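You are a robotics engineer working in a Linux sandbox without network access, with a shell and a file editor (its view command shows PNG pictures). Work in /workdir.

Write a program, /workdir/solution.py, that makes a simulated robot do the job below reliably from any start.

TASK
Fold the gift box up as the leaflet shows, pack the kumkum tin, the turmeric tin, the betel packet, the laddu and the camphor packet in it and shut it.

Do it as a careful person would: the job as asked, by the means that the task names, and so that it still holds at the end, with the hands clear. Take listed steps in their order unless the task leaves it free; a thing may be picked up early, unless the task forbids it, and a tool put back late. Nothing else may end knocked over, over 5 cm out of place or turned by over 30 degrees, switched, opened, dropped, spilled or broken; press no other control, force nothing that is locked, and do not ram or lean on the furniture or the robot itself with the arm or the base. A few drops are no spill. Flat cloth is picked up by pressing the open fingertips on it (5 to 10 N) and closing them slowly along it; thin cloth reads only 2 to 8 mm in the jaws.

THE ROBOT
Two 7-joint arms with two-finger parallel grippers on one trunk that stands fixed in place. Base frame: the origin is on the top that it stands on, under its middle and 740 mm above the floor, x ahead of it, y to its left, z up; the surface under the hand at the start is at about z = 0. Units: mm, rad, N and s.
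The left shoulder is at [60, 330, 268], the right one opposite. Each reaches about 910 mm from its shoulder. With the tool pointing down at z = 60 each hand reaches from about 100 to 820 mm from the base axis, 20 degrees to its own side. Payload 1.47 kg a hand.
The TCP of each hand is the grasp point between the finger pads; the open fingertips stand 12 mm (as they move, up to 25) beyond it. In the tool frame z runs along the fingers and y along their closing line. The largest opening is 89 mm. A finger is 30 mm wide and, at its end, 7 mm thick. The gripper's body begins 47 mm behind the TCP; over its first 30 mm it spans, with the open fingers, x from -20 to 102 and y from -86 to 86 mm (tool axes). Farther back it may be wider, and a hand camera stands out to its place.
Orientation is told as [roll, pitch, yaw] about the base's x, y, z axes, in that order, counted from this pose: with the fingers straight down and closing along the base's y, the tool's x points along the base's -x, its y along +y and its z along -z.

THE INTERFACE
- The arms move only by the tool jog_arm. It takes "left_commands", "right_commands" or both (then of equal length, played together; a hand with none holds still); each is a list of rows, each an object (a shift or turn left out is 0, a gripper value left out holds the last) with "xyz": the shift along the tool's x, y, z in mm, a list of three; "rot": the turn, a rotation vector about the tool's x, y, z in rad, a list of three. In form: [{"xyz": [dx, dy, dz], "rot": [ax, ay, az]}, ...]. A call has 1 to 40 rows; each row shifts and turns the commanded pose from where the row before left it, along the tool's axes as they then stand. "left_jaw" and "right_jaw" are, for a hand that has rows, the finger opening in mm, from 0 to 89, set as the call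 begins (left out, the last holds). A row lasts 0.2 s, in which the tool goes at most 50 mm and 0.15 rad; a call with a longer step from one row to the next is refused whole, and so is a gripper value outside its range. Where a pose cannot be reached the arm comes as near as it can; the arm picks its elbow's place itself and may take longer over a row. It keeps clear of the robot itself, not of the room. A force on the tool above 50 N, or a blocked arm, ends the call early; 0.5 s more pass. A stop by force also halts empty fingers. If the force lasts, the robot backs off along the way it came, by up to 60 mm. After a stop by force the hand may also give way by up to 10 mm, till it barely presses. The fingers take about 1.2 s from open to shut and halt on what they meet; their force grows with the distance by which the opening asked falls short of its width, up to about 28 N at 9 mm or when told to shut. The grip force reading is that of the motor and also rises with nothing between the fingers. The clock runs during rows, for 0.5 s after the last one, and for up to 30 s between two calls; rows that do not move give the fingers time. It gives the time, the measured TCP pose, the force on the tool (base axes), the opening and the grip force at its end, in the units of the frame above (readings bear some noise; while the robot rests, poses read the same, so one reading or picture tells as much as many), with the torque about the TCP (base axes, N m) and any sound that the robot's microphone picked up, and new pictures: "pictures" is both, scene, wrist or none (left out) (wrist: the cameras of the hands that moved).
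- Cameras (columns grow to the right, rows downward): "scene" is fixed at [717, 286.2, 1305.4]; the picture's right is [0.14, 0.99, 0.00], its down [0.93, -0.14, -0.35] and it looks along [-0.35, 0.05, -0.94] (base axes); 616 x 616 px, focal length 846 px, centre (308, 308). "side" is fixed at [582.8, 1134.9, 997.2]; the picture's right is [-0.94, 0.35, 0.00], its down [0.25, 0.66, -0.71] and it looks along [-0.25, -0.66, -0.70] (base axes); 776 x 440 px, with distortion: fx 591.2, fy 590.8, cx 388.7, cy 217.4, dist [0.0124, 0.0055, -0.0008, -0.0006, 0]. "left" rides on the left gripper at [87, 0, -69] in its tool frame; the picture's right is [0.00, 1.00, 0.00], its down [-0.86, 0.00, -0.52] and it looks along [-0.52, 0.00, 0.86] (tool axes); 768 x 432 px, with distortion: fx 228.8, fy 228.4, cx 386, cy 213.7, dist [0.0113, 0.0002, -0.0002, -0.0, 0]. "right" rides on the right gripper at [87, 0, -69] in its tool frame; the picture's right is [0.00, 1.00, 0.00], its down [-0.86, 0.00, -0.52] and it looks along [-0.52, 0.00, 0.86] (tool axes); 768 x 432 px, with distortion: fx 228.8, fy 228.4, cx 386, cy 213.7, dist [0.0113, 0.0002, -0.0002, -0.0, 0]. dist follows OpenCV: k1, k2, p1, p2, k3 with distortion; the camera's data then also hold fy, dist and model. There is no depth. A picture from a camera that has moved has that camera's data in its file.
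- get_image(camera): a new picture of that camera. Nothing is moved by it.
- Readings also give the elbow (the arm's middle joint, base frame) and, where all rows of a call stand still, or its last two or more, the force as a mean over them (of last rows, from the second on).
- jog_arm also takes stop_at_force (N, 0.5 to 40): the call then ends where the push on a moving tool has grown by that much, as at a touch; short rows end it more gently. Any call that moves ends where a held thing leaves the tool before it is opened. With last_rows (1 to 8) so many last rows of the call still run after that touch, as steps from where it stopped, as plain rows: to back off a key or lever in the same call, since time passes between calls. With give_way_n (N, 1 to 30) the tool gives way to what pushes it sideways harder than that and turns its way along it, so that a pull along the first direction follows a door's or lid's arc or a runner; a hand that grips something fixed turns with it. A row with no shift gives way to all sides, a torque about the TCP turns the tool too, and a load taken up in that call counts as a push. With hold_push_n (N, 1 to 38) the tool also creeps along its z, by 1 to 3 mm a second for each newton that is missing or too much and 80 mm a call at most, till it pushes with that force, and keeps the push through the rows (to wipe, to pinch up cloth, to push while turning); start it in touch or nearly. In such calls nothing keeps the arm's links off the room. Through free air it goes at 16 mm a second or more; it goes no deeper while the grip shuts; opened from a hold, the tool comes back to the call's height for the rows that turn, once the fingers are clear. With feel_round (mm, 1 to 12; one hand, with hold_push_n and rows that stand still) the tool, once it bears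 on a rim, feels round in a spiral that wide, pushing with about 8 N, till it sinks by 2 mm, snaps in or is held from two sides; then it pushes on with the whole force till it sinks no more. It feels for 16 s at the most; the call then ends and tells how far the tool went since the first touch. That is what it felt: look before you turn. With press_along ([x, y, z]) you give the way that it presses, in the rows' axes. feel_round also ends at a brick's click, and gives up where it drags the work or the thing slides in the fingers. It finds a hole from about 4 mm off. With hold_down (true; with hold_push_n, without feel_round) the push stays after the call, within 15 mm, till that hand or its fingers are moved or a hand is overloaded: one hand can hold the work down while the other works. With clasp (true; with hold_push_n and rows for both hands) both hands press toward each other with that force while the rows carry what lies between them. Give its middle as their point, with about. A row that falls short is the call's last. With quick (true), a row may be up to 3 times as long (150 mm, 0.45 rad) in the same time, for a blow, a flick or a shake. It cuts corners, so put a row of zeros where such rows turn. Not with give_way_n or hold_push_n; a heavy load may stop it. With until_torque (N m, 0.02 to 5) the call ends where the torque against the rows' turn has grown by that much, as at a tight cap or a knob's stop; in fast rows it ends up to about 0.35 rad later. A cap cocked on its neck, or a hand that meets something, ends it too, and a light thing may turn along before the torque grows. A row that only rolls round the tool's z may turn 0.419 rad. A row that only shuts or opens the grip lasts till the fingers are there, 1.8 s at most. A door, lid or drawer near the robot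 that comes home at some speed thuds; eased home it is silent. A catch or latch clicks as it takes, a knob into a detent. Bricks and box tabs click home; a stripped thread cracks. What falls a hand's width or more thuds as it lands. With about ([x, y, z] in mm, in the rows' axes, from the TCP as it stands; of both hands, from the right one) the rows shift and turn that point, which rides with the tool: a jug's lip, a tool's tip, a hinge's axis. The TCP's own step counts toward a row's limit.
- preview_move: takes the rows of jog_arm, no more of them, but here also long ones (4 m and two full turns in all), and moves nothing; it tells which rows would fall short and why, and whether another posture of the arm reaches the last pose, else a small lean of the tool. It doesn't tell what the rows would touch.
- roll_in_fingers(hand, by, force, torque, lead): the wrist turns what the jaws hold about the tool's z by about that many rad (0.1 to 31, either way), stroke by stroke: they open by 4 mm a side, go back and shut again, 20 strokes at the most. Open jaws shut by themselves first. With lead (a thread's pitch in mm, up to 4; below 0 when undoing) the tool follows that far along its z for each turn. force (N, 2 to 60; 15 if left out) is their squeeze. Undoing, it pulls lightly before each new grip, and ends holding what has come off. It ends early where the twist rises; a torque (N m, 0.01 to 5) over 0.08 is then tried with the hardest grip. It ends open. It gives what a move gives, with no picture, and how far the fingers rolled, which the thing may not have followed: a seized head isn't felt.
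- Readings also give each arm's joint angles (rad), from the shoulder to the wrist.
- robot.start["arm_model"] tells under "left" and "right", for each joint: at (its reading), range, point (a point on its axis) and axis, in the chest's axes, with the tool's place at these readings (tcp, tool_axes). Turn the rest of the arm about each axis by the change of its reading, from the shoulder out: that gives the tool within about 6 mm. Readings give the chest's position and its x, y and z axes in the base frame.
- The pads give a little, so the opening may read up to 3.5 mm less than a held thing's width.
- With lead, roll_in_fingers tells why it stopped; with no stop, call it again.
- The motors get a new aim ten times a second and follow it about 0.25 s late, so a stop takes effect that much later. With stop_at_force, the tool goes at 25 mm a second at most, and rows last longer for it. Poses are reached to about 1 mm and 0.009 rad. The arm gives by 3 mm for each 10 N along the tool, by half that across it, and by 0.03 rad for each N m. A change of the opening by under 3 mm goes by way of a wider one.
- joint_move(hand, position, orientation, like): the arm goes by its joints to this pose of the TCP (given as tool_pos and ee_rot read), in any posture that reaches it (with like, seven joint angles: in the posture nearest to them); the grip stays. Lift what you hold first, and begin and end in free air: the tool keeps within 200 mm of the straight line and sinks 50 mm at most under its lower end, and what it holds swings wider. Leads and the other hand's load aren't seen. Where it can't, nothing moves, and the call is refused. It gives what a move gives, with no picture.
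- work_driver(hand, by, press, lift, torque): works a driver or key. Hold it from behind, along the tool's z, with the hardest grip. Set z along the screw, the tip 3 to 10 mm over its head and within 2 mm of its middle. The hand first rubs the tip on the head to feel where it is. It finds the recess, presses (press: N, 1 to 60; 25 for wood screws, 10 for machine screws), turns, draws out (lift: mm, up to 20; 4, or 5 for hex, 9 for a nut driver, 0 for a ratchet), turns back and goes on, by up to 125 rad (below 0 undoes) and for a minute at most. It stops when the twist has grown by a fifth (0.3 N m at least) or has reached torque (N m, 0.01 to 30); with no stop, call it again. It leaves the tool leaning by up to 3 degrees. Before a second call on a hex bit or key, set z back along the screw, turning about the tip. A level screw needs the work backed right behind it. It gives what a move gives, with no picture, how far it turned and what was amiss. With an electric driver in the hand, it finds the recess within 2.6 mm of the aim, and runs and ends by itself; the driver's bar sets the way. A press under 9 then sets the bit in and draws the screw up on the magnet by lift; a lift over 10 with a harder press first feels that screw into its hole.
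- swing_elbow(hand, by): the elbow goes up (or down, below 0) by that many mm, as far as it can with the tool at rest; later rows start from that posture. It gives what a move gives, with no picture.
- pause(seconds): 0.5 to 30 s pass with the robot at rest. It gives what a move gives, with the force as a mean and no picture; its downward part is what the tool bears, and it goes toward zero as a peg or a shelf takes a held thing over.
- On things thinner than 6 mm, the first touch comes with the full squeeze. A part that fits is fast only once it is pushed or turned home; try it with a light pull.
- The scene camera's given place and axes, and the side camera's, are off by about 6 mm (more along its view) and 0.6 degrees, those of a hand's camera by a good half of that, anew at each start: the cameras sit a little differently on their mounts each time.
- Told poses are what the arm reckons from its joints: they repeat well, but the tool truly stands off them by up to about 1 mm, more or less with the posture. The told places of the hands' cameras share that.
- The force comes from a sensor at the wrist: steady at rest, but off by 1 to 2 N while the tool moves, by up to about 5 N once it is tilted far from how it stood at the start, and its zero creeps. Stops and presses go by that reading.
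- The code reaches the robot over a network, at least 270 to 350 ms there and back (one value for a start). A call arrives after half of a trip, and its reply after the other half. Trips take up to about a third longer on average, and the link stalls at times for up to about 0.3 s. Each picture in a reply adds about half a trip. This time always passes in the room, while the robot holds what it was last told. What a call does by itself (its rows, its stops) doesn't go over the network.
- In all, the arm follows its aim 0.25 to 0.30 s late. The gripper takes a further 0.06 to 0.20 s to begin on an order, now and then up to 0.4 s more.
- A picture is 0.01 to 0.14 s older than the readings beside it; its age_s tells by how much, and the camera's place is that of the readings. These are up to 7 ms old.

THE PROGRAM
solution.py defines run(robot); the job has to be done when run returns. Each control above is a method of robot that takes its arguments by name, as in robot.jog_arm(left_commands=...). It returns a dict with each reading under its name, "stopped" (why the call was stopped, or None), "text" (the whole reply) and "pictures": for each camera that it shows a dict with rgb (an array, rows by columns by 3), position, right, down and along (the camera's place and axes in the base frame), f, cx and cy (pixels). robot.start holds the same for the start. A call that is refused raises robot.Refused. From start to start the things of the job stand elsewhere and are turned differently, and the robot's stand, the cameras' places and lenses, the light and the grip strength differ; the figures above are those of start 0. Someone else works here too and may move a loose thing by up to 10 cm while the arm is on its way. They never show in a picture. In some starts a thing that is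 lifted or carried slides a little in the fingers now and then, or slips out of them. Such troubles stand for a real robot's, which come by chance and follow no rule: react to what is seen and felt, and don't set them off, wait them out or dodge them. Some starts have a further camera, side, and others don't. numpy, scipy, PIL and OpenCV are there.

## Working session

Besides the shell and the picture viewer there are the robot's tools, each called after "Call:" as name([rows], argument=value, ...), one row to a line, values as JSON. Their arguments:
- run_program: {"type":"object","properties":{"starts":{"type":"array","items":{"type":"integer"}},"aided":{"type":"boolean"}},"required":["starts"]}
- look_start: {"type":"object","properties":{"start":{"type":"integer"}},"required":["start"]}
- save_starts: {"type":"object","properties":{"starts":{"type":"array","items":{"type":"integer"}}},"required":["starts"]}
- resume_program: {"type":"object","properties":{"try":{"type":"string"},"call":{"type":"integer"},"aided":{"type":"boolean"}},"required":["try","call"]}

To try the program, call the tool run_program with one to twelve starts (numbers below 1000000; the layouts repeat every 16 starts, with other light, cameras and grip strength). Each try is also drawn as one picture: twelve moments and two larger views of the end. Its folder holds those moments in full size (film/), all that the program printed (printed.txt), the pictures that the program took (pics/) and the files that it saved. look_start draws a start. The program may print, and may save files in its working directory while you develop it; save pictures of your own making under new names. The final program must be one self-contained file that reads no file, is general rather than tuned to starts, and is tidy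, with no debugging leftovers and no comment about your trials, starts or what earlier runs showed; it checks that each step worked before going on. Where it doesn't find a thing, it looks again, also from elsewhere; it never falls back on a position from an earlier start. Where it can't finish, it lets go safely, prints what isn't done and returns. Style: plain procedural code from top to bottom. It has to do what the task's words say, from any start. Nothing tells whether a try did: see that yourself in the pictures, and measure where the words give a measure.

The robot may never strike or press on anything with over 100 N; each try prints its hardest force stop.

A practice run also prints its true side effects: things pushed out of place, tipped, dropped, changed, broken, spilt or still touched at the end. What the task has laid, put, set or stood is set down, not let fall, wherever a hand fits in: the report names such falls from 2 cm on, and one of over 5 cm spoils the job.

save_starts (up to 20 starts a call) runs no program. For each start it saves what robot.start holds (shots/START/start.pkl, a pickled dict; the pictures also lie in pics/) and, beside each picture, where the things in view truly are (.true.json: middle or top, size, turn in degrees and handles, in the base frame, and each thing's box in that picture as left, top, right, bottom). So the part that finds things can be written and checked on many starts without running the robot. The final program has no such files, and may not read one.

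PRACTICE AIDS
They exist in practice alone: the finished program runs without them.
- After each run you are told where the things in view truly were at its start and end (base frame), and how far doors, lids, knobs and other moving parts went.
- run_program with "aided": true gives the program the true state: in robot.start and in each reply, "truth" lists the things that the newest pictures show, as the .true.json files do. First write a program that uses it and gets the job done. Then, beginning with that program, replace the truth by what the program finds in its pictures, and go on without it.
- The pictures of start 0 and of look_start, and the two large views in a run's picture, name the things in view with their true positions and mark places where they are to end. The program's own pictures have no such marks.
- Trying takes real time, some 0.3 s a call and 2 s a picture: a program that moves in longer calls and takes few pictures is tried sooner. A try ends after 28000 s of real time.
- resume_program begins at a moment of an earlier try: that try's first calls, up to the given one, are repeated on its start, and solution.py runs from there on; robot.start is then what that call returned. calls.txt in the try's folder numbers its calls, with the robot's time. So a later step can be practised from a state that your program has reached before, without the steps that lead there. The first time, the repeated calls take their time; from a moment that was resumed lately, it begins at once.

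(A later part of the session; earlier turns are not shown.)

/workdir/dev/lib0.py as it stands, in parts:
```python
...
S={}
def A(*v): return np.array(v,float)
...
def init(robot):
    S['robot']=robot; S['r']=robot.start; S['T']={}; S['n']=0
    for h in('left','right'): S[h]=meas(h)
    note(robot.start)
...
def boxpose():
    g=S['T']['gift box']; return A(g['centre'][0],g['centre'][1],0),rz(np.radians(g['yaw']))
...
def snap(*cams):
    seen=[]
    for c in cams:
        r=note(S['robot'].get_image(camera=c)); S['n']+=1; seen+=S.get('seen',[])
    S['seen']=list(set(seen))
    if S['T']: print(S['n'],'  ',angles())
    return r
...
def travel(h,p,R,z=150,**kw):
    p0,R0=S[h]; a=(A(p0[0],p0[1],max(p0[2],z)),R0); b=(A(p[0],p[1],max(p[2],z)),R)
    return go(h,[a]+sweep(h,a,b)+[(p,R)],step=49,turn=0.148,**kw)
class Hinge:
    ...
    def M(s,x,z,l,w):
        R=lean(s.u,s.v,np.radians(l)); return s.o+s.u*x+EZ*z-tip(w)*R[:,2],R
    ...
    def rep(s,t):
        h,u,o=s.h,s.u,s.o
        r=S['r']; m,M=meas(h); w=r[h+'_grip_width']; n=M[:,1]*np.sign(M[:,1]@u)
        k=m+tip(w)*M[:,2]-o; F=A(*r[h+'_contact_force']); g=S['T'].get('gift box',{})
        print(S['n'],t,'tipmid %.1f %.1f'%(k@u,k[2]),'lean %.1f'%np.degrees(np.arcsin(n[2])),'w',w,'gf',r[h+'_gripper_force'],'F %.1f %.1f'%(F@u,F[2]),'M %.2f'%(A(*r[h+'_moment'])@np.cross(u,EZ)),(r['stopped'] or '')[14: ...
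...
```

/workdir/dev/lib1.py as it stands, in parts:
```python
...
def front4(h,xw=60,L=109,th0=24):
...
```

```bash
cd /workdir; for f in e27 e28 e29 e30 e31 e32; do echo "== $f"; cat dev/$f.py; done; cat runs/037_start6/printed.txt | cut -c1-250; cat runs/040_start6/printed.txt | cut -c1-250; ls runs/037_start6/pics
```

```text
== e27
def run(robot):
    init(robot); snap('right')
    hold2('right',(-35,35),(0,1),w=44,N=28)
    do,U,K=front4('left',60)
    for d in (70,80,90,100,110):
        do('in%d'%d,[U(d)],still=1)
    do('off',[K(-35,30),K(-40,110)],step=20)
    print(S['r']['right_contact_force'])
    snap('scene','right')
== e28
def run(robot):
    init(robot); snap('right')
    flatten('right',(101.6,0),(1,0),'right side,right front ear,right back ear')
    flatten('right',(-101.6,0),(-1,0),'left side,left front ear,left back ear')
    snap('scene')
== e29
def ob(h,pt,out,name,holds,top=56,zt=30):
    H=hinge(h,pt,out,name); ax=np.cross(H.u,EZ)
    travel(h,*H.M(3,zt+1,0,3),jaw=36,quiet=True,z=120)
    p0=H.M(0,zt,0,3)
    for t in holds:
        H.do('pinch',[p0],jaw=0,still=2,pics='none')
        H.do('over',[about(p0,H.o+1.5*EZ,ax,l) for l in np.linspace(0,top,8)],turn=0.145)
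        if t: S['robot'].pause(seconds=t)
        H.do('back',[about(p0,H.o+1.5*EZ,ax,l) for l in np.linspace(top,0,8)],turn=0.145,pics='none')
        H.do('open %g'%t,[],jaw=36,still=1)
    S['robot'].pause(seconds=8)
    H.do('up',[H.M(0,110,0,3)])
def run(robot):
    init(robot); snap('right')
    ob('right',(101.6,0),(1,0),'right side,right front ear,right back ear',[10,28])
    ob('right',(-101.6,0),(-1,0),'left side,left front ear,left back ear',[0,0,0])
== e30
def run(robot):
    init(robot); snap('right')
    do,K=front4('left',60)
    for x,z,l in ((-27,54,0),(-24,46,0),(-22,36,3),(-20,27,6),(-17,21,9),(-12,22,12),(-7,23,12),(-2,23,12),(3,23,12)):
        do('%d,%d'%(x,z),[K(x,z,l,-1)],step=6)
    do('off',[K(-35,30),K(-40,110)],step=20)
    print(S['r']['right_contact_force'])
    snap('scene','right')
== e31
def run(robot):
    init(robot); snap('left','right')
    c,B=boxpose(); u=B@A(0,-1,0)
    H=Hinge('right',c+B@A(-55,-64,0),u,B@A(-1,0,0),'front wall,wall top,inner wall,left front ear,right front ear,left side,right side')
    p,R=S['right']
    go('right',[(p+EZ*75,R),(p+EZ*75+B@A(-20,0,0),R)],jaw=60)
    S['right']=meas('right')
    travel('right',*H.M(-19,8,0,60),z=100); H.rep('at')
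    H.do('w40',[H.M(-16,7,0,40)],jaw=40,still=2)
    p,R=S['left']
    go('left',[(p-u*12+EZ*10,R),(p-u*12+EZ*120,R),(p+B@A(100,0,0)+EZ*160,R)])
    H.do('shut',[H.M(-16,7,0,12)],jaw=0,still=6)
    print(S['r']['text'])
    H.do('open',[],jaw=30,still=2)
    H.do('up',[H.M(-16,110,0,30)])
    snap('scene')
== e32
def run(robot):
    init(robot); snap('right')
    hold2('right',(0,42),(0,1),w=30,N=28,ln=15)
    do,K=front5('left')
    for x,z,l in ((-31,56,5),(-28,47,4),(-26,39,2),(-20,33,0),(-14,30,0),(-8,29,-2),(-2,29,-3),(2,29,-3),(2,23,-3),(2,17,-3)):
        do('%d,%d'%(x,z),[K(x,z,-1,l)],step=6)
    do('off',[K(-25,25,-1),K(-30,110,-1)],step=20)
    print(S['r']['right_contact_force'])
    snap('scene','right')
1    box [301.0, -90.0, 2.0] yaw 165.0 tilt 0 | bw=-0 fw=24 iw=1 lbe=80 lfe=86 ls=85 rbe=85 rfe=84 wt=1
3 right t 309.0 err [ 0.7 -0.4  8.4] rerr 0.005 pos [ 326.4 -133.3   27. ] F [0.1, -0.2, 1.1] w 44.1 stop stopped in row 9 (right hand): the force on the to []
4 right t 312.4 err [ 1.5  0.2 -1.4] rerr 0.006 pos [ 327.9 -133.1   25.6] F [-4.6, -8.3, 26.8] w 46.4 stop  []
6 at tip 114.1 22.0 err [0. 0. 0.] F 0.8 0.1  10 (left hand): the force on the tool changed [302.0, -88.0, 1.0] 165.0 [23.9, 1.3, 0.8, 85.6, 83.6, 84.8, 84.4] []
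7 th90 tip 8.8 99.0 err [0.6 0.1 0.4] F 1.5 0.1  [303.0, -88.0, 1.0] 165.0 [88.3, 5.7, 5.0, 89.3, 89.3, 84.3, 84.4] []
8 top140 tip -27.9 84.5 err [1.  0.7 0.9] F 4.3 1.3  [303.0, -88.0, 1.0] 165.0 [92.0, 32.9, 13.5, 107.7, 105.1, 83.9, 82.8] []
9 top180 tip -44.0 58.5 err [ 1.2 -1.3  4.4] F 4.0 7.0  [303.0, -88.0, 1.0] 165.0 [91.9, 54.3, 32.9, 108.5, 104.3, 83.8, 82.9] []
10 in30 tip -42.5 51.7 err [ 0.2 -6.1 10.3] F -0.5 17.5  [303.0, -88.0, 1.0] 165.0 [91.6, 42.1, 57.4, 108.5, 102.1, 83.9, 83.4] []
11 in60 tip -32.0 33.9 err [ 0.4 -3.9  3.5] F -1.5 3.4  [303.0, -88.0, 1.0] 165.0 [87.1, 56.5, 79.6, 108.5, 89.2, 86.6, 86.2] []
12 in70 tip -29.5 31.0 err [-0.  -5.4  3.2] F -4.2 2.2  [303.0, -88.0, 1.0] 165.0 [87.5, 56.6, 85.3, 108.5, 89.3, 86.5, 86.3] []
13 in80 tip -26.3 29.5 err [ 0.1 -6.4  3.6] F -6.6 1.9  [303.0, -87.0, 1.0] 165.0 [88.0, 56.0, 91.5, 108.5, 89.3, 86.6, 86.5] []
14 in90 tip -23.0 28.7 err [ 0.1 -7.4  3.7] F -8.4 0.8  [304.0, -86.0, 1.0] 165.0 [88.3, 55.6, 96.1, 108.5, 89.3, 86.6, 86.6] []
15 in100 tip -19.8 28.9 err [-0.4 -8.7  3.8] F -9.9 -0.3  [304.0, -84.0, 1.0] 164.0 [88.6, 55.4, 100.2, 108.5, 89.4, 86.7, 86.7] []
16 in110 tip -16.0 29.8 err [-0.5 -9.3  3.8] F -11.7 -1.4  [305.0, -83.0, 1.0] 164.0 [88.8, 55.4, 104.1, 108.5, 89.4, 86.9, 86.9] []
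17 off tip -33.5 110.4 err [ 0.1 -0.6  0.3] F 0.3 -0.1  [305.0, -83.0, 1.0] 164.0 [51.3, 55.4, 57.3, 86.2, 85.3, 84.9, 84.7] []
[-3.6, 3.6, 28.8]
19    box [306.0, -83.0, 1.0] yaw 164.0 tilt 0 | bw=0 fw=51 iw=57 lbe=80 lfe=86 ls=85 rbe=85 rfe=85 rs=85
1    box [302.0, -89.0, 1.0] yaw 165.0 tilt 0 | bw=0 fw=24 lbe=80 lfe=86 ls=85 l=4 rbe=85 rfe=84 rs=84
3 at tip 114.4 22.2 err [0. 0. 0.] F 0.6 0.1  9 (left hand): the force on the tool changed  [303.0, -88.0, 1.0] 165.0 [23.9, 1.3, 0.8, 85.6, 83.6, 84.8, 84.4] []
4 th90 tip 8.3 97.9 err [ 0.2 -0.4 -0.7] F 1.5 -0.4  [303.0, -88.0, 1.0] 165.0 [88.8, 5.8, 5.1, 89.4, 89.4, 84.3, 84.4] []
5 top170 tip -36.1 63.4 err [0.9 0.9 2. ] F 5.6 5.9  [303.0, -88.0, 1.0] 165.0 [91.9, 60.8, 16.3, 107.2, 103.7, 83.8, 83.0] []
6 -27,54 tip -36.9 57.7 err [-0.  -2.9  3.6] F -1.2 4.8  [303.0, -88.0, 1.0] 165.0 [91.1, 62.7, 25.2, 102.2, 102.3, 84.5, 84.5] []
7 -24,46 tip -34.5 48.9 err [-0.1 -3.5  2.8] F -1.1 5.2  [303.0, -88.0, 1.0] 165.0 [88.2, 80.5, 24.2, 93.5, 93.2, 88.1, 88.0] []
8 -22,36 tip -31.6 38.4 err [ 0.  -2.6  2.7] F -1.3 6.5  [303.0, -87.0, 1.0] 165.0 [87.9, 97.1, 26.2, 93.5, 90.0, 90.0, 90.1] []
9 -20,27 tip -30.5 29.9 err [ 0.  -3.5  3.6] F -1.7 6.6  [303.0, -87.0, 1.0] 165.0 [88.3, 97.5, 40.3, 93.5, 89.9, 90.2, 90.2] []
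10 -17,21 tip -29.1 24.9 err [-0.  -5.3  4.9] F -3.6 7.5  [303.0, -87.0, 1.0] 165.0 [88.5, 97.7, 48.8, 93.5, 89.5, 90.2, 90.2] []
11 -12,22 tip -25.9 23.7 err [-0.2 -6.9  3.1] F -7.6 2.5  [303.0, -86.0, 1.0] 165.0 [88.6, 97.4, 53.1, 93.5, 89.5, 90.2, 90.2] []
12 -7,23 tip -21.2 23.6 err [-0.1 -7.2  2. ] F -9.4 -0.5  [304.0, -84.0, 1.0] 165.0 [88.7, 97.5, 59.2, 93.5, 89.5, 90.2, 90.2] []
13 -2,23 tip -18.0 24.1 err [-0.5 -8.9  2.6] F -12.5 -0.8  [305.0, -83.0, 1.0] 164.0 [88.8, 97.3, 61.9, 93.5, 89.5, 90.2, 90.2] []
14 3,23 tip -14.6 25.1 err [ -0.2 -10.5   3.6] F -14.4 -0.4  [306.0, -81.0, 1.0] 163.0 [88.8, 97.1, 62.2, 93.5, 89.5, 90.2, 90.2] []
15 off tip -33.7 110.4 err [ 0.2 -0.9  0.3] F 0.2 0.1  [307.0, -81.0, 1.0] 163.0 [50.3, 97.1, 32.2, 86.2, 85.3, 84.9, 84.7] []
[-3.0, 5.8, 27.3]
17    box [307.0, -81.0, 1.0] yaw 163.0 tilt 0 | bw=0 fw=50 iw=32 lbe=80 lfe=86 ls=85 rbe=85 rfe=85 rs=85
160_right.json
160_right.png
161_right.json
161_right.png
167_left.json
167_left.png
168_left.json
168_left.png
169_left.json
169_left.png
170_left.json
170_left.png
171_left.json
171_left.png
172_left.json
172_left.png
173_left.json
173_left.png
174_left.json
174_left.png
175_left.json
175_left.png
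177_left.json
177_left.png
178_left.json
178_left.png
179_left.json
179_left.png
180_scene.json
180_scene.png
181_right.json
181_right.png
```

View /workdir/start0/pics/000_scene.png

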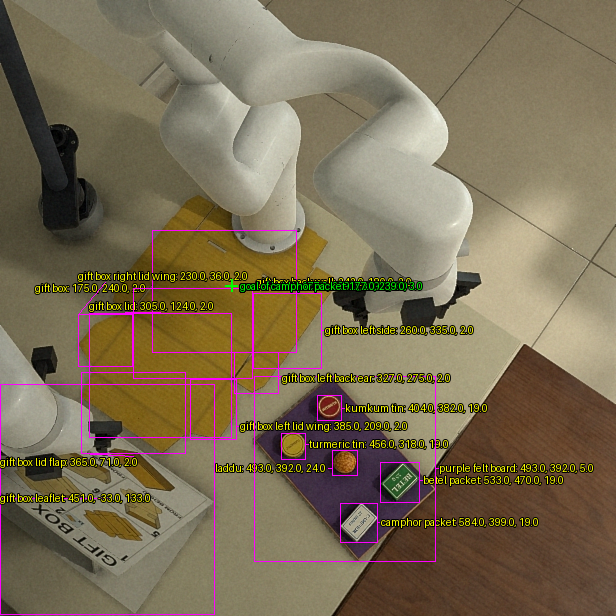

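```bash
cd /workdir; cat > dev/e33.py <<'EOF'
def run(robot):
    init(robot); snap('right')
    do,K=front4('left',60)
    do('top180',[K(-52,54,0,1)],pics='none')
    for x,z,l in ((-29.5,41.4,0),(-21,30.4,5),(-13,26,10),(-4,25,12),(3,25,12),(9,25,12),(14,24,12),(14,18,12),(14,12,12)):
        do('%d,%d'%(x,z),[K(x,z,l,-1)],step=5)
    print(S['r']['text'])
    do('off',[K(-35,30),K(-40,110)],step=20)
    print(S['r']['right_contact_force'])
    snap('scene','right')
EOF
cat dev/lib0.py dev/lib1.py dev/e33.py > solution.py
```

```text
(no output)
```

Call:
resume_program(try="037_start6", call=123, aided=true)

```text
start 6: the program ran to its end; ended at 348 s after 18 calls; force stops 0; side effects: gift box is still touched; picture: runs/046_start6/film.png
truly, at the start (base frame, mm): gift box middle [587.0, 462.0, 2.0], turned -127.0 degrees; kumkum tin middle [439.0, 122.0, 19.0], turned 19.0 degrees; gift box inside top [588.0, 461.0, 3.0], turned -127.0 degrees; turmeric tin middle [507.0, 169.0, 19.0], turned 23.0 degrees; betel packet middle [360.0, 256.0, 19.0], turned 31.0 degrees; laddu middle [435.0, 211.0, 24.0], turned 27.0 degrees; camphor packet middle [434.0, 302.0, 19.0], turned 35.0 degrees; gift box right front ear middle [439.0, 415.0, 2.0], turned to -0.0 degrees (shut 90.0, open 0.0); gift box inner wall middle [470.0, 551.0, 2.0], turned to -0.0 degrees (shut 90.0, open 0.0); gift box wall top middle [492.0, 534.0, 2.0], turned to -0.0 degrees (shut 90.0, open 0.0); gift box front wall middle [515.0, 516.0, 2.0], turned to -0.0 degrees (shut 90.0, open 0.0); gift box right side middle [510.0, 361.0, 2.0], turned to 0.0 degrees (shut 90.0, open 0.0); gift box left front ear middle [592.0, 618.0, 2.0], turned to -0.0 degrees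 (shut 90.0, open 0.0); gift box leaflet middle [459.0, 803.0, 133.0], turned 36.0 degrees; purple felt board middle [435.0, 211.0, 5.0], turned 29.0 degrees; gift box right back ear middle [582.0, 307.0, 2.0], turned to 0.0 degrees (shut 90.0, open 0.0)
truly, at the end (base frame, mm): gift box middle [308.0, -79.0, 1.0], turned 162.0 degrees; kumkum tin middle [442.0, 126.0, 19.0], turned 20.0 degrees; gift box inside top [307.0, -81.0, 3.0], turned 162.0 degrees; turmeric tin middle [509.0, 174.0, 19.0], turned 24.0 degrees; betel packet middle [361.0, 259.0, 19.0], turned 32.0 degrees; laddu middle [437.0, 215.0, 24.0], turned 28.0 degrees; camphor packet middle [434.0, 306.0, 19.0], turned 36.0 degrees; gift box left back ear middle [360.0, -165.0, 29.0], turned to 79.9 degrees (shut 90.0, open 0.0); gift box back wall middle [280.0, -165.0, 1.0], turned to 0.2 degrees (shut 90.0, open 0.0); gift box left side middle [406.0, -111.0, 27.0], turned to 84.9 degrees (shut 90.0, open 0.0); gift box left front ear middle [398.0, -42.0, 30.0], turned to 86.2 degrees (shut 90.0, open 0.0); gift box inner wall middle [330.0, -9.0, 60.0], turned to 68.5 degrees (shut 90.0, open 0.0); gift box right front ear middle [256.0, 4.0, 30.0], turned to 85.3 degrees (shut 90.0, open 0.0); gift box right side middle [209.0, -47.0, 27.0], turned to 84.7 degrees (shut 90.0, open 0.0); gift box right back ear middle [216.0, -116.0, 29.0], turned to 84.7 degrees (shut 90.0, open 0.0); gift box front wall middle [332.0, -3.0, 22.0], turned to 51.4 degrees (shut 90.0, open 0.0)
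truly, parts that move: gift box right front ear turns from 90 (shut) to 0 (open) degrees: -0 at the start, -0 to 103 on the way, 85.3 at the end; gift box inner wall turns from 90 (shut) to 0 (open) degrees: -0 at the start, -0 to 119.6 on the way, 68.5 at the end; gift box wall top turns from 90 (shut) to 0 (open) degrees: -0 at the start, -0 to 61.1 on the way, 60.4 at the end; gift box front wall turns from 90 (shut) to 0 (open) degrees: -0 at the start, -0 to 91.8 on the way, 51.4 at the end; gift box right side turns from 90 (shut) to 0 (open) degrees: 0 at the start, 0 to 87.9 on the way, 84.7 at the end; gift box left front ear turns from 90 (shut) to 0 (open) degrees: -0 at the start, -0 to 106.8 on the way, 86.2 at the end; gift box right back ear turns from 90 (shut) to 0 (open) degrees: 0 at the start, 0 to 84.8 on the way, 84.7 at the end; gift box left side turns from 90 (shut) to 0 (open) degrees: 84.9 at the start, 83.7 to 87.9 on the way, 84.9 at the end
 -36.1 63.9 err [1.1 0.9 2.5] F 5.8 5.7  [303.0, -88.0, 1.0] 165.0 [91.8, 60.4, 16.2, 106.8, 103.0, 83.8, 83.0] []
6 top180 tip -44.9 57.2 err [ 1.1 -0.3  3.1] F 3.7 7.0  [303.0, -88.0, 1.0] 165.0 [91.7, 56.4, 32.9, 106.8, 102.9, 83.7, 83.5] []
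7 -29,41 tip -38.7 42.8 err [ 0.6 -2.4  1.3] F -0.3 4.1  [303.0, -88.0, 1.0] 165.0 [87.1, 61.1, 56.3, 106.8, 90.1, 85.5, 85.4] []
8 -21,30 tip -32.7 32.9 err [-0.  -4.8  3. ] F -3.9 4.3  [303.0, -87.0, 1.0] 165.0 [87.4, 59.7, 76.0, 106.8, 89.2, 85.9, 85.9] []
9 -13,26 tip -27.3 28.8 err [-0.5 -7.3  4. ] F -7.8 3.6  [304.0, -86.0, 1.0] 165.0 [87.9, 59.0, 86.6, 106.8, 89.3, 86.2, 86.2] []
10 -4,25 tip -20.3 26.5 err [-0.3 -9.3  3. ] F -12.2 0.2  [305.0, -84.0, 1.0] 164.0 [88.4, 58.8, 96.1, 106.8, 89.3, 86.6, 86.6] []
11 3,25 tip -13.8 25.7 err [-0.2 -9.7  2.2] F -13.7 -2.1  [306.0, -81.0, 1.0] 163.0 [89.0, 58.8, 105.4, 106.8, 89.4, 87.0, 87.0] []
12 9,25 tip -8.7 25.9 err [  0.3 -10.7   2.4] F -15.9 -3.4  [307.0, -80.0, 1.0] 163.0 [89.5, 59.0, 111.6, 89.6, 89.6, 87.4, 87.4] []
13 14,24 tip -4.5 25.4 err [  0.8 -11.5   2.9] F -16.8 -4.1  [307.0, -79.0, 2.0] 162.0 [90.5, 59.9, 119.6, 89.9, 89.9, 87.8, 87.8] []
14 14,18 tip -4.2 22.8 err [ -0.3 -11.2   6.2] F -12.8 6.5  [307.0, -78.0, 1.0] 162.0 [90.5, 60.0, 119.4, 90.0, 90.0, 87.9, 87.9] []
15 14,12 tip -4.0 17.1 err [ -0.9 -10.8   6.5] F -12.7 7.8  [307.0, -78.0, 1.0] 162.0 [90.5, 60.4, 119.1, 90.0, 90.0, 87.9, 87.9] []
time_s: 344.4
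left_tool_pos: [260.2, -20.5, 41.0]
left_ee_rot: [0.194, -0.011, -0.27]
left_contact_force: [-3.2, -12.3, 7.8]
left_moment: [-0.11, -0.05, -0.08]
left_grip_width: 0.0
left_gripper_force: 22.1
left_joint angles: [0.75, 0.23, 0.353, 2.356, -0.328, 0.733, -2.049]
left_elbow: [131.9, 238.1, 542.0]
right_tool_pos: [331.2, -123.6, 26.0]
right_ee_rot: [0.007, -0.016, 1.306]
right_contact_force: [-2.4, 11.1, 26.1]
right_still pressing with: 28
right_moment: [0.16, 0.71, -0.45]
right_grip_width: 46.4
right_gripper_force: 6.5
right_joint angles: [0.424, 0.03, 0.22, 2.721, 0.024, 0.382, 2.457]
right_elbow: [110.1, -294.9, 559.1]
left joints allow a turn about the tool's z of: [1.047, -5.236]
chest position: [-0.1, 0.0, 267.9]
chest axes: [[1.0, 0.0, 0.0003], [0.0, 1.0, -0.0001], [-0.0003, 0.0001, 1.0]]
16 off tip -33.3 109.3 err [ 0.1 -0.5 -0.8] F 0.5 -0.1  [307.0, -79.0, 1.0] 162.0 [51.4, 60.4, 68.5, 86.2, 85.3, 84.9, 84.7] []
[-3.2, 8.8, 29.3]
18    box [308.0, -79.0, 1.0] yaw 162.0 tilt 0 | bw=0 fw=51 iw=68 lbe=80 lfe=86 ls=85 rbe=85 rfe=85 rs=85
```

```bash
cd /workdir; cat >> dev/lib1.py <<'EOF'
def squeeze(h,xw=60):
    c,B=boxpose(); u=B@A(0,-1,0); H=Hinge(h,c+B@A(xw,-64,0),u,B@A(np.sign(xw),0,0),'front wall,wall top,inner wall,left front ear,right front ear,left side,right side')
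    def O(x,z,w): return H.M(x-w/2,z,0,w)
    w=80
    travel(h,*O(44,20,w),jaw=w,quiet=True,z=125); H.rep('at')
    H.do('raise',[O(51*np.cos(t)+1.5,20+51*(np.sin(t)-np.sin(0.89)),w) for t in np.linspace(0.89,np.pi/2,7)],step=8)
    H.do('w64',[O(1.5,31,64)],jaw=64,still=1,step=5)
    H.do('w52',[O(1.5,31,57)],jaw=52,still=2,step=5)
    H.do('down',[O(1.5,21,55)],jaw=49,still=1,step=4)
    H.do('down',[O(1.5,12,50)],jaw=44,still=1,step=4)
    H.do('down',[O(1.5,7,40)],jaw=34,still=1,step=4)
    H.do('down',[O(1.5,7,28)],jaw=22,still=1,step=4)
    H.do('shut',[O(1.5,7,12)],jaw=0,still=6,step=4)
    print(S['r']['text'])
    return H,O
EOF
cat > dev/e34.py <<'EOF'
def run(robot):
    init(robot); snap('right')
    do,K=front4('left',60)
    do('top180',[K(-52,54,0,1)],pics='none')
    do('in',[K(x,z,l,-1) for x,z,l in ((-29.5,41.4,0),(-21,30.4,5),(-13,26,10),(-4,25,12),(3,25,12))],step=7)
    do('off',[K(-35,30),K(-40,125)],step=20)
    H,O=squeeze('left')
    H.do('open',[O(8,8,26)],jaw=26,still=3)
    H.do('up',[O(8,110,26)])
    snap('scene','right')
EOF
cat dev/lib0.py dev/lib1.py dev/e34.py > solution.py
```

```text
(no output)
```

Call:
resume_program(try="037_start6", call=123, aided=true)

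```text
start 6: the program ran to its end; ended at 360 s after 21 calls; force stops 1, the hardest at 50 N; side effects: gift box is still touched; gift box front is still touched; gift box roll is still touched; gift box inner is still touched; picture: runs/047_start6/film.png
truly, at the start (base frame, mm): gift box middle [587.0, 462.0, 2.0], turned -127.0 degrees; kumkum tin middle [439.0, 122.0, 19.0], turned 19.0 degrees; gift box inside top [588.0, 461.0, 3.0], turned -127.0 degrees; turmeric tin middle [507.0, 169.0, 19.0], turned 23.0 degrees; betel packet middle [360.0, 256.0, 19.0], turned 31.0 degrees; laddu middle [435.0, 211.0, 24.0], turned 27.0 degrees; camphor packet middle [434.0, 302.0, 19.0], turned 35.0 degrees; gift box right front ear middle [439.0, 415.0, 2.0], turned to -0.0 degrees (shut 90.0, open 0.0); gift box inner wall middle [470.0, 551.0, 2.0], turned to -0.0 degrees (shut 90.0, open 0.0); gift box wall top middle [492.0, 534.0, 2.0], turned to -0.0 degrees (shut 90.0, open 0.0); gift box front wall middle [515.0, 516.0, 2.0], turned to -0.0 degrees (shut 90.0, open 0.0); gift box right side middle [510.0, 361.0, 2.0], turned to 0.0 degrees (shut 90.0, open 0.0); gift box left front ear middle [592.0, 618.0, 2.0], turned to -0.0 degrees (shut 90.0, open 0.0); gift box leaflet middle [459.0, 803.0, 133.0], turned 36.0 degrees; purple felt board middle [435.0, 211.0, 5.0], turned 29.0 degrees; gift box right back ear middle [582.0, 307.0, 2.0], turned to 0.0 degrees (shut 90.0, open 0.0)
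truly, at the end (base frame, mm): gift box middle [309.0, -79.0, 8.0], turned 164.0 degrees; kumkum tin middle [442.0, 126.0, 19.0], turned 20.0 degrees; turmeric tin middle [509.0, 174.0, 19.0], turned 24.0 degrees; betel packet middle [361.0, 259.0, 19.0], turned 32.0 degrees; laddu middle [437.0, 215.0, 24.0], turned 28.0 degrees; camphor packet middle [434.0, 306.0, 19.0], turned 36.0 degrees; gift box right front ear middle [254.0, -1.0, 43.0], turned to 86.3 degrees (shut 90.0, open 0.0); gift box left back ear middle [363.0, -166.0, 29.0], turned to 79.9 degrees (shut 90.0, open 0.0); gift box inner wall middle [324.0, -29.0, 69.0], turned to 94.5 degrees (shut 90.0, open 0.0); gift box front wall middle [329.0, -11.0, 40.0], turned to 68.0 degrees (shut 90.0, open 0.0); gift box wall top middle [331.0, -5.0, 68.0], turned to 16.7 degrees (shut 90.0, open 0.0); gift box back wall middle [284.0, -165.0, 2.0], turned to 6.0 degrees (shut 90.0, open 0.0); gift box right side middle [209.0, -52.0, 34.0], turned to 84.8 degrees (shut 90.0, open 0.0); gift box left side middle [408.0, -111.0, 34.0], turned to 84.9 degrees (shut 90.0, open 0.0); gift box left front ear middle [398.0, -44.0, 43.0], turned to 86.4 degrees (shut 90.0, open 0.0); gift box right back ear middle [218.0, -121.0, 29.0], turned to 84.7 degrees (shut 90.0, open 0.0)
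truly, parts that move: gift box right front ear turns from 90 (shut) to 0 (open) degrees: -0 at the start, -0 to 103.8 on the way, 86.3 at the end; gift box inner wall turns from 90 (shut) to 0 (open) degrees: -0 at the start, -0 to 109.5 on the way, 94.5 at the end; gift box wall top turns from 90 (shut) to 0 (open) degrees: -0 at the start, -0 to 60.8 on the way, 16.7 at the end; gift box front wall turns from 90 (shut) to 0 (open) degrees: -0 at the start, -0 to 91.9 on the way, 68 at the end; gift box right side turns from 90 (shut) to 0 (open) degrees: 0 at the start, 0 to 87.2 on the way, 84.8 at the end; gift box left front ear turns from 90 (shut) to 0 (open) degrees: -0 at the start, -0 to 107.2 on the way, 86.4 at the end; gift box right back ear turns from 90 (shut) to 0 (open) degrees: 0 at the start, 0 to 84.8 on the way, 84.7 at the end; gift box left side turns from 90 (shut) to 0 (open) degrees: 84.9 at the start, 83.8 to 87.2 on the way, 84.9 at the end
0.0 0.7 M -0.04  [306.0, -82.0, 1.0] 0 [49.3, 31.1, 59.4, 86.2, 85.3, 84.9, 84.7] []
10 raise tipmid -38.1 31.2 lean 0.0 w 80.0 gf 1.3 F 2.8 0.7 M -0.06  [306.0, -83.0, 1.0] 0 [88.7, 30.2, 56.4, 86.2, 89.5, 84.5, 84.1] []
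11 w64 tipmid -30.5 30.2 lean 0.0 w 64.4 gf 0.4 F 2.0 0.1 M -0.05  [306.0, -83.0, 1.0] 0 [88.6, 29.9, 56.4, 86.2, 89.4, 84.5, 84.1] []
12 w52 tipmid -25.9 30.4 lean 0.1 w 55.8 gf 9.4 F 3.2 0.1 M 0.02  [306.0, -83.0, 1.0] 0 [88.4, 26.3, 61.1, 89.4, 89.4, 84.5, 84.1] []
13 down tipmid -26.2 25.0 lean 0.7 w 55.4 gf 15.5 F 4.2 9.4 M 0.34  [306.0, -83.0, 1.0] 0 [89.0, 21.6, 71.7, 89.5, 89.5, 84.5, 84.1] []
14 down tipmid -22.0 16.5 lean 0.7 w 53.8 gf 22.5 F 6.9 11.0 M 0.34  [306.0, -83.0, 1.0] 0 [85.3, 14.8, 91.7, 88.9, 88.9, 84.5, 84.1] []
15 down tipmid -18.6 11.7 lean 0.7 w 52.6 gf 26.0 F 3.2 8.3 M 0.29  [306.0, -83.0, 1.0] 0 [81.7, 18.1, 97.2, 88.3, 88.3, 84.5, 84.4] []
16 down tipmid -17.9 11.9 lean 0.2 w 52.6 gf 25.4 F -7.9 1.2 M 0.13  [306.0, -83.0, 1.0] 0 [81.1, 17.9, 97.4, 88.2, 88.2, 84.6, 84.6] []
17 shut tipmid -14.1 12.2 lean -0.4 w 52.6 gf 24.8 F -14.2 0.1 M 0.00  [308.0, -81.0, 1.0] 0 [80.3, 17.7, 98.1, 88.2, 88.2, 85.0, 85.0] []
time_s: 356.0
left_tool_pos: [264.5, -18.0, 34.6]
left_ee_rot: [-0.007, -0.004, -0.3]
left_contact_force: [0.2, -14.8, 0.1]
left_mean force: [0.07, -15.4, 0.14]
left_moment: [-0.02, -0.08, -0.25]
left_grip_width: 52.6
left_gripper_force: 24.8
left_joint angles: [0.628, 0.176, 0.393, 2.498, -0.14, 0.478, -2.3]
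left_elbow: [128.0, 255.0, 547.9]
right_tool_pos: [331.6, -125.4, 26.0]
right_ee_rot: [0.0, -0.014, 1.299]
right_contact_force: [-2.4, 7.9, 26.8]
right_mean force: [-2.49, 7.48, 26.88]
right_still pressing with: 28
right_moment: [0.01, 0.56, -0.43]
right_grip_width: 46.8
right_gripper_force: 6.7
right_joint angles: [0.426, 0.026, 0.215, 2.728, 0.01, 0.375, 2.477]
right_elbow: [108.9, -295.1, 560.0]
left joints allow a turn about the tool's z of: [1.396, -5.585]
chest position: [-0.1, 0.0, 267.9]
chest axes: [[1.0, 0.0, 0.0003], [0.0, 1.0, -0.0001], [-0.0003, 0.0001, 1.0]]
18 open tipmid -13.2 12.2 lean -0.3 w 52.6 gf 25.1 F -13.5 0.1 M -0.01  [308.0, -81.0, 2.0] 0 [79.8, 17.6, 98.4, 88.2, 88.2, 85.3, 85.3] []
19 up tipmid -7.6 33.4 lean -0.6 w 52.6 gf 26.3 F 1.4 -1.1 M -0.07  3 (right hand): the force on the tool passed  [309.0, -79.0, 8.0] 6 [68.0, 16.6, 94.7, 86.5, 86.4, 85.1, 85.0] []
21    box [309.0, -79.0, 8.0] yaw 164.0 tilt 6 | bw=6 fw=68 iw=95 lbe=80 lfe=86 ls=85 rbe=85 rfe=86 rs=85 wt=17
```

```bash
cd /workdir; cut -c1-260 runs/047_start6/printed.txt | grep -v '^\(left\|right\|chest\)'; ls runs/047_start6/pics | grep png
```

```text
1    box [302.0, -89.0, 1.0] yaw 165.0 tilt 0 | bw=0 fw=24 lbe=80 lfe=86 ls=85 l=4 rbe=85 rfe=84 rs=84
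3 at tip 114.4 22.2 err [0. 0. 0.] F 0.6 0.1  9 (left hand): the force on the tool changed  [303.0, -88.0, 1.0] 165.0 [23.9, 1.3, 0.8, 85.6, 83.6, 84.8, 84.4] []
4 th90 tip 8.3 97.9 err [ 0.2 -0.4 -0.7] F 1.5 -0.4  [303.0, -88.0, 1.0] 165.0 [88.8, 5.8, 5.1, 89.4, 89.4, 84.3, 84.4] []
5 top170 tip -36.1 63.4 err [0.9 0.9 2. ] F 5.6 5.9  [303.0, -88.0, 1.0] 165.0 [91.9, 60.8, 16.3, 107.2, 103.7, 83.8, 83.0] []
6 top180 tip -45.0 57.2 err [ 0.9 -0.3  3.1] F 4.0 7.6  [303.0, -88.0, 1.0] 165.0 [91.7, 56.6, 32.6, 106.0, 103.8, 83.8, 83.6] []
7 in tip -13.7 25.8 err [-0.2 -9.7  2.2] F -12.4 -2.9  [305.0, -82.0, 1.0] 164.0 [89.2, 56.9, 109.5, 106.0, 89.4, 87.2, 87.2] []
8 off tip -33.3 124.2 err [-0.5 -0.2 -0.9] F -0.3 0.1  [306.0, -82.0, 1.0] 164.0 [50.5, 56.9, 56.4, 86.2, 85.3, 84.9, 84.7] []
9 at tipmid 3.8 19.4 lean 0.0 w 79.6 gf 0.0 F 0.0 0.7 M -0.04  [306.0, -82.0, 1.0] 0 [49.3, 31.1, 59.4, 86.2, 85.3, 84.9, 84.7] []
10 raise tipmid -38.1 31.2 lean 0.0 w 80.0 gf 1.3 F 2.8 0.7 M -0.06  [306.0, -83.0, 1.0] 0 [88.7, 30.2, 56.4, 86.2, 89.5, 84.5, 84.1] []
11 w64 tipmid -30.5 30.2 lean 0.0 w 64.4 gf 0.4 F 2.0 0.1 M -0.05  [306.0, -83.0, 1.0] 0 [88.6, 29.9, 56.4, 86.2, 89.4, 84.5, 84.1] []
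12 w52 tipmid -25.9 30.4 lean 0.1 w 55.8 gf 9.4 F 3.2 0.1 M 0.02  [306.0, -83.0, 1.0] 0 [88.4, 26.3, 61.1, 89.4, 89.4, 84.5, 84.1] []
13 down tipmid -26.2 25.0 lean 0.7 w 55.4 gf 15.5 F 4.2 9.4 M 0.34  [306.0, -83.0, 1.0] 0 [89.0, 21.6, 71.7, 89.5, 89.5, 84.5, 84.1] []
14 down tipmid -22.0 16.5 lean 0.7 w 53.8 gf 22.5 F 6.9 11.0 M 0.34  [306.0, -83.0, 1.0] 0 [85.3, 14.8, 91.7, 88.9, 88.9, 84.5, 84.1] []
15 down tipmid -18.6 11.7 lean 0.7 w 52.6 gf 26.0 F 3.2 8.3 M 0.29  [306.0, -83.0, 1.0] 0 [81.7, 18.1, 97.2, 88.3, 88.3, 84.5, 84.4] []
16 down tipmid -17.9 11.9 lean 0.2 w 52.6 gf 25.4 F -7.9 1.2 M 0.13  [306.0, -83.0, 1.0] 0 [81.1, 17.9, 97.4, 88.2, 88.2, 84.6, 84.6] []
17 shut tipmid -14.1 12.2 lean -0.4 w 52.6 gf 24.8 F -14.2 0.1 M 0.00  [308.0, -81.0, 1.0] 0 [80.3, 17.7, 98.1, 88.2, 88.2, 85.0, 85.0] []
time_s: 356.0
18 open tipmid -13.2 12.2 lean -0.3 w 52.6 gf 25.1 F -13.5 0.1 M -0.01  [308.0, -81.0, 2.0] 0 [79.8, 17.6, 98.4, 88.2, 88.2, 85.3, 85.3] []
19 up tipmid -7.6 33.4 lean -0.6 w 52.6 gf 26.3 F 1.4 -1.1 M -0.07  3 (right hand): the force on the tool passed  [309.0, -79.0, 8.0] 6 [68.0, 16.6, 94.7, 86.5, 86.4, 85.1, 85.0] []
21    box [309.0, -79.0, 8.0] yaw 164.0 tilt 6 | bw=6 fw=68 iw=95 lbe=80 lfe=86 ls=85 rbe=85 rfe=86 rs=85 wt=17
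165_right.png
168_left.png
169_left.png
170_left.png
172_left.png
173_left.png
176_left.png
177_left.png
178_left.png
179_left.png
180_left.png
181_left.png
182_left.png
183_left.png
184_left.png
186_left.png
187_scene.png
188_right.png
```

```bash
cd /workdir; cat >> dev/lib1.py <<'EOF'
def squeeze(h,xw=60):
    c,B=boxpose(); u=B@A(0,-1,0); H=Hinge(h,c+B@A(xw,-64,0),u,B@A(np.sign(xw),0,0),'front wall,wall top,inner wall,left front ear,right front ear,left side,right side')
    def O(x,z,w,l=0): a=np.radians(l); return H.M(x-w/2*np.cos(a),z-w/2*np.sin(a),l,w)
    w=80
    travel(h,*O(44,29,w),jaw=w,quiet=True,z=125)
    H.do('raise',[O(51*np.cos(t)+1.5,29+51*(np.sin(t)-np.sin(0.89)),w) for t in np.linspace(0.89,np.pi/2,7)],step=8)
    H.do('lean',[O(1.5,40,w,l) for l in (-8,-16,-24,-32,-35)])
    H.do('w44',[O(1.5,40,60,-35),O(1.5,41,44,-35)],jaw=44,still=2,step=8)
    H.do('a0',[O(1.5,42,44,-27),O(1.5,42,44,-20)])
    H.do('a20',[O(3,38,44,-17),O(4,34,44,-14)])
    H.do('a40',[O(7,31,44,-9),O(11,29,44,-4)])
    H.do('a55',[O(17,25,44,0)],step=4)
    H.do('w26',[O(5,22,26,0)],jaw=26,step=3,still=1)
    H.do('low',[O(3,9,26,0)],step=4,still=1)
    H.do('shut',[O(1.5,8,12)],jaw=0,still=6,step=4)
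    return H,O
EOF
cat > dev/e34.py <<'EOF'
def run(robot):
    init(robot); snap('right')
    do,K=front4('left',60)
    do('top180',[K(-52,54,0,1)],pics='none')
    do('in',[K(x,z,l,-1) for x,z,l in ((-29.5,41.4,0),(-21,30.4,5),(-13,26,10),(-4,25,12))],step=7)
    do('off',[K(-35,30),K(-40,125)],step=20)
    H,O=squeeze('left')
    snap('scene','right')
EOF
cat dev/lib0.py dev/lib1.py dev/e34.py > solution.py
```

```text
(no output)
```

Call:
resume_program(try="037_start6", call=123, aided=true)

```text
start 6: the program ran to its end; ended at 360 s after 21 calls; force stops 0; side effects: gift box is still touched; gift box front is still touched; gift box inner is still touched; picture: runs/048_start6/film.png
truly, at the start (base frame, mm): gift box middle [587.0, 462.0, 2.0], turned -127.0 degrees; kumkum tin middle [439.0, 122.0, 19.0], turned 19.0 degrees; gift box inside top [588.0, 461.0, 3.0], turned -127.0 degrees; turmeric tin middle [507.0, 169.0, 19.0], turned 23.0 degrees; betel packet middle [360.0, 256.0, 19.0], turned 31.0 degrees; laddu middle [435.0, 211.0, 24.0], turned 27.0 degrees; camphor packet middle [434.0, 302.0, 19.0], turned 35.0 degrees; gift box right front ear middle [439.0, 415.0, 2.0], turned to -0.0 degrees (shut 90.0, open 0.0); gift box inner wall middle [470.0, 551.0, 2.0], turned to -0.0 degrees (shut 90.0, open 0.0); gift box wall top middle [492.0, 534.0, 2.0], turned to -0.0 degrees (shut 90.0, open 0.0); gift box front wall middle [515.0, 516.0, 2.0], turned to -0.0 degrees (shut 90.0, open 0.0); gift box right side middle [510.0, 361.0, 2.0], turned to 0.0 degrees (shut 90.0, open 0.0); gift box left front ear middle [592.0, 618.0, 2.0], turned to -0.0 degrees (shut 90.0, open 0.0); gift box leaflet middle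 [459.0, 803.0, 133.0], turned 36.0 degrees; purple felt board middle [435.0, 211.0, 5.0], turned 29.0 degrees; gift box right back ear middle [582.0, 307.0, 2.0], turned to 0.0 degrees (shut 90.0, open 0.0)
truly, at the end (base frame, mm): gift box middle [305.0, -84.0, 2.0], turned 164.0 degrees; kumkum tin middle [442.0, 126.0, 19.0], turned 20.0 degrees; gift box inside top [305.0, -85.0, 3.0], turned 164.0 degrees; turmeric tin middle [509.0, 174.0, 19.0], turned 24.0 degrees; betel packet middle [361.0, 259.0, 19.0], turned 32.0 degrees; laddu middle [437.0, 215.0, 24.0], turned 28.0 degrees; camphor packet middle [434.0, 306.0, 19.0], turned 36.0 degrees; gift box right front ear middle [251.0, -6.0, 28.0], turned to 90.0 degrees (shut 90.0, open 0.0); gift box left back ear middle [359.0, -167.0, 28.0], turned to 79.9 degrees (shut 90.0, open 0.0); gift box inner wall middle [321.0, -28.0, 31.0], turned to 120.6 degrees (shut 90.0, open 0.0); gift box front wall middle [322.0, -22.0, 27.0], turned to 90.5 degrees (shut 90.0, open 0.0); gift box wall top middle [321.0, -26.0, 54.0], turned to 58.8 degrees (shut 90.0, open 0.0); gift box back wall middle [281.0, -170.0, 2.0], turned to 0.2 degrees (shut 90.0, open 0.0); gift box right side middle [206.0, -56.0, 27.0], turned to 87.8 degrees (shut 90.0, open 0.0); gift box left side middle [404.0, -111.0, 27.0], turned to 87.8 degrees (shut 90.0, open 0.0); gift box left front ear middle [392.0, -45.0, 28.0], turned to 90.0 degrees (shut 90.0, open 0.0)
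truly, parts that move: gift box right front ear turns from 90 (shut) to 0 (open) degrees: -0 at the start, -0 to 103.6 on the way, 90 at the end; gift box inner wall turns from 90 (shut) to 0 (open) degrees: -0 at the start, -0 to 120.8 on the way, 120.6 at the end; gift box wall top turns from 90 (shut) to 0 (open) degrees: -0 at the start, -0 to 60.6 on the way, 58.8 at the end; gift box front wall turns from 90 (shut) to 0 (open) degrees: -0 at the start, -0 to 91.9 on the way, 90.5 at the end; gift box right side turns from 90 (shut) to 0 (open) degrees: 0 at the start, 0 to 87.8 on the way, 87.8 at the end; gift box left front ear turns from 90 (shut) to 0 (open) degrees: -0 at the start, -0 to 107.2 on the way, 90 at the end; gift box right back ear turns from 90 (shut) to 0 (open) degrees: 0 at the start, 0 to 84.8 on the way, 84.7 at the end; gift box left side turns from 90 (shut) to 0 (open) degrees: 84.9 at the start, 83.7 to 87.8 on the way, 87.8 at the end
1    box [302.0, -89.0, 1.0] yaw 165.0 tilt 0 | bw=0 fw=24 lbe=80 lfe=86 ls=85 l=4 rbe=85 rfe=84 rs=84
3 at tip 114.4 22.2 err [0. 0. 0.] F 0.6 0.1  9 (left hand): the force on the tool changed  [303.0, -88.0, 1.0] 165.0 [23.9, 1.3, 0.8, 85.6, 83.6, 84.8, 84.4] []
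4 th90 tip 8.4 98.3 err [ 0.4 -0.3 -0.3] F 1.5 -0.7  [303.0, -88.0, 1.0] 165.0 [88.8, 5.7, 5.0, 89.4, 89.4, 84.3, 84.4] []
5 top170 tip -36.1 63.5 err [1.  0.9 2.1] F 5.6 5.8  [303.0, -88.0, 1.0] 165.0 [91.9, 60.6, 16.6, 107.2, 103.6, 83.8, 83.0] []
6 top180 tip -44.9 57.0 err [ 1.2 -0.3  2.9] F 3.6 6.9  [303.0, -88.0, 1.0] 165.0 [91.7, 55.6, 33.7, 105.2, 102.9, 83.7, 83.4] []
7 in tip -20.9 27.2 err [-0.3 -9.9  3.7] F -11.9 1.4  [305.0, -84.0, 1.0] 164.0 [88.3, 56.4, 95.4, 105.2, 89.3, 86.3, 86.3] []
8 off tip -33.4 124.7 err [-0.6 -0.3 -0.4] F -0.1 0.1  [305.0, -83.0, 1.0] 164.0 [50.4, 56.4, 48.5, 86.2, 85.3, 84.9, 84.7] []
10 raise tipmid -37.9 39.6 lean 0.2 w 80.0 gf 1.2 F 2.6 0.4 M -0.05  [305.0, -84.0, 1.0] 0 [88.4, 29.5, 48.5, 86.2, 89.4, 84.5, 84.1] []
11 lean tipmid -31.1 63.8 lean -34.9 w 80.0 gf 1.2 F 2.3 1.0 M 0.14  [305.0, -84.0, 1.0] 0 [86.7, 29.5, 48.4, 89.1, 89.1, 84.5, 84.1] []
12 w44 tipmid -16.9 53.1 lean -34.9 w 44.5 gf 0.0 F 1.4 0.7 M 0.03  [305.0, -84.0, 1.0] 0 [87.0, 31.3, 50.5, 89.2, 89.1, 84.5, 84.0] []
13 a0 tipmid -18.8 48.8 lean -20.1 w 44.5 gf 1.3 F 1.6 1.6 M 0.05  [305.0, -84.0, 1.0] 0 [86.9, 36.8, 59.9, 89.1, 89.1, 84.5, 84.0] []
14 a20 tipmid -17.8 39.3 lean -14.2 w 44.5 gf 0.1 F 0.7 1.6 M -0.12  [305.0, -84.0, 1.0] 0 [85.4, 43.4, 71.2, 88.9, 88.9, 84.5, 84.0] []
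15 a40 tipmid -12.4 30.1 lean -4.0 w 44.9 gf 2.4 F -3.2 1.4 M -0.14  [305.0, -84.0, 1.0] 0 [87.0, 45.2, 88.0, 89.2, 89.2, 85.4, 85.4] []
16 a55 tipmid -6.5 24.7 lean 0.0 w 44.5 gf 1.0 F -1.7 1.8 M -0.16  [305.0, -84.0, 1.0] 0 [88.3, 48.6, 97.4, 89.4, 89.4, 86.1, 86.0] []
17 w26 tipmid -10.3 21.7 lean -0.3 w 26.9 gf 3.1 F -5.8 -0.4 M -0.21  [305.0, -84.0, 1.0] 0 [88.8, 49.8, 104.7, 89.4, 89.4, 86.3, 86.3] []
18 low tipmid -10.2 9.9 lean 0.0 w 26.1 gf 0.5 F 0.0 5.0 M -0.17  [305.0, -84.0, 1.0] 0 [89.2, 53.6, 108.1, 89.5, 89.5, 87.1, 87.1] []
19 shut tipmid -4.6 6.7 lean 0.2 w 9.4 gf 28.0 F -0.2 -0.2 M 0.06  [305.0, -84.0, 2.0] 0 [90.5, 58.6, 120.8, 90.0, 90.0, 87.7, 87.7] []
21    box [305.0, -84.0, 2.0] yaw 164.0 tilt 0 | bw=0 fw=90 iw=121 lbe=80 lfe=90 ls=88 rfe=90 rs=88 wt=59
```

```bash
cd /workdir; cut -c1-260 runs/048_start6/printed.txt | grep -v '^\(left\|right\|chest\)'; ls runs/048_start6/pics | grep png | tr '\n' ' '
```

```text
1    box [302.0, -89.0, 1.0] yaw 165.0 tilt 0 | bw=0 fw=24 lbe=80 lfe=86 ls=85 l=4 rbe=85 rfe=84 rs=84
3 at tip 114.4 22.2 err [0. 0. 0.] F 0.6 0.1  9 (left hand): the force on the tool changed  [303.0, -88.0, 1.0] 165.0 [23.9, 1.3, 0.8, 85.6, 83.6, 84.8, 84.4] []
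4 th90 tip 8.4 98.3 err [ 0.4 -0.3 -0.3] F 1.5 -0.7  [303.0, -88.0, 1.0] 165.0 [88.8, 5.7, 5.0, 89.4, 89.4, 84.3, 84.4] []
5 top170 tip -36.1 63.5 err [1.  0.9 2.1] F 5.6 5.8  [303.0, -88.0, 1.0] 165.0 [91.9, 60.6, 16.6, 107.2, 103.6, 83.8, 83.0] []
6 top180 tip -44.9 57.0 err [ 1.2 -0.3  2.9] F 3.6 6.9  [303.0, -88.0, 1.0] 165.0 [91.7, 55.6, 33.7, 105.2, 102.9, 83.7, 83.4] []
7 in tip -20.9 27.2 err [-0.3 -9.9  3.7] F -11.9 1.4  [305.0, -84.0, 1.0] 164.0 [88.3, 56.4, 95.4, 105.2, 89.3, 86.3, 86.3] []
8 off tip -33.4 124.7 err [-0.6 -0.3 -0.4] F -0.1 0.1  [305.0, -83.0, 1.0] 164.0 [50.4, 56.4, 48.5, 86.2, 85.3, 84.9, 84.7] []
10 raise tipmid -37.9 39.6 lean 0.2 w 80.0 gf 1.2 F 2.6 0.4 M -0.05  [305.0, -84.0, 1.0] 0 [88.4, 29.5, 48.5, 86.2, 89.4, 84.5, 84.1] []
11 lean tipmid -31.1 63.8 lean -34.9 w 80.0 gf 1.2 F 2.3 1.0 M 0.14  [305.0, -84.0, 1.0] 0 [86.7, 29.5, 48.4, 89.1, 89.1, 84.5, 84.1] []
12 w44 tipmid -16.9 53.1 lean -34.9 w 44.5 gf 0.0 F 1.4 0.7 M 0.03  [305.0, -84.0, 1.0] 0 [87.0, 31.3, 50.5, 89.2, 89.1, 84.5, 84.0] []
13 a0 tipmid -18.8 48.8 lean -20.1 w 44.5 gf 1.3 F 1.6 1.6 M 0.05  [305.0, -84.0, 1.0] 0 [86.9, 36.8, 59.9, 89.1, 89.1, 84.5, 84.0] []
14 a20 tipmid -17.8 39.3 lean -14.2 w 44.5 gf 0.1 F 0.7 1.6 M -0.12  [305.0, -84.0, 1.0] 0 [85.4, 43.4, 71.2, 88.9, 88.9, 84.5, 84.0] []
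15 a40 tipmid -12.4 30.1 lean -4.0 w 44.9 gf 2.4 F -3.2 1.4 M -0.14  [305.0, -84.0, 1.0] 0 [87.0, 45.2, 88.0, 89.2, 89.2, 85.4, 85.4] []
16 a55 tipmid -6.5 24.7 lean 0.0 w 44.5 gf 1.0 F -1.7 1.8 M -0.16  [305.0, -84.0, 1.0] 0 [88.3, 48.6, 97.4, 89.4, 89.4, 86.1, 86.0] []
17 w26 tipmid -10.3 21.7 lean -0.3 w 26.9 gf 3.1 F -5.8 -0.4 M -0.21  [305.0, -84.0, 1.0] 0 [88.8, 49.8, 104.7, 89.4, 89.4, 86.3, 86.3] []
18 low tipmid -10.2 9.9 lean 0.0 w 26.1 gf 0.5 F 0.0 5.0 M -0.17  [305.0, -84.0, 1.0] 0 [89.2, 53.6, 108.1, 89.5, 89.5, 87.1, 87.1] []
19 shut tipmid -4.6 6.7 lean 0.2 w 9.4 gf 28.0 F -0.2 -0.2 M 0.06  [305.0, -84.0, 2.0] 0 [90.5, 58.6, 120.8, 90.0, 90.0, 87.7, 87.7] []
21    box [305.0, -84.0, 2.0] yaw 164.0 tilt 0 | bw=0 fw=90 iw=121 lbe=80 lfe=90 ls=88 rfe=90 rs=88 wt=59
165_right.png 168_left.png 169_left.png 170_left.png 172_left.png 173_left.png 176_left.png 177_left.png 178_left.png 179_left.png 180_left.png 181_left.png 182_left.png 183_left.png 184_left.png 185_left.png 187_scene.png 188_right.png 
```

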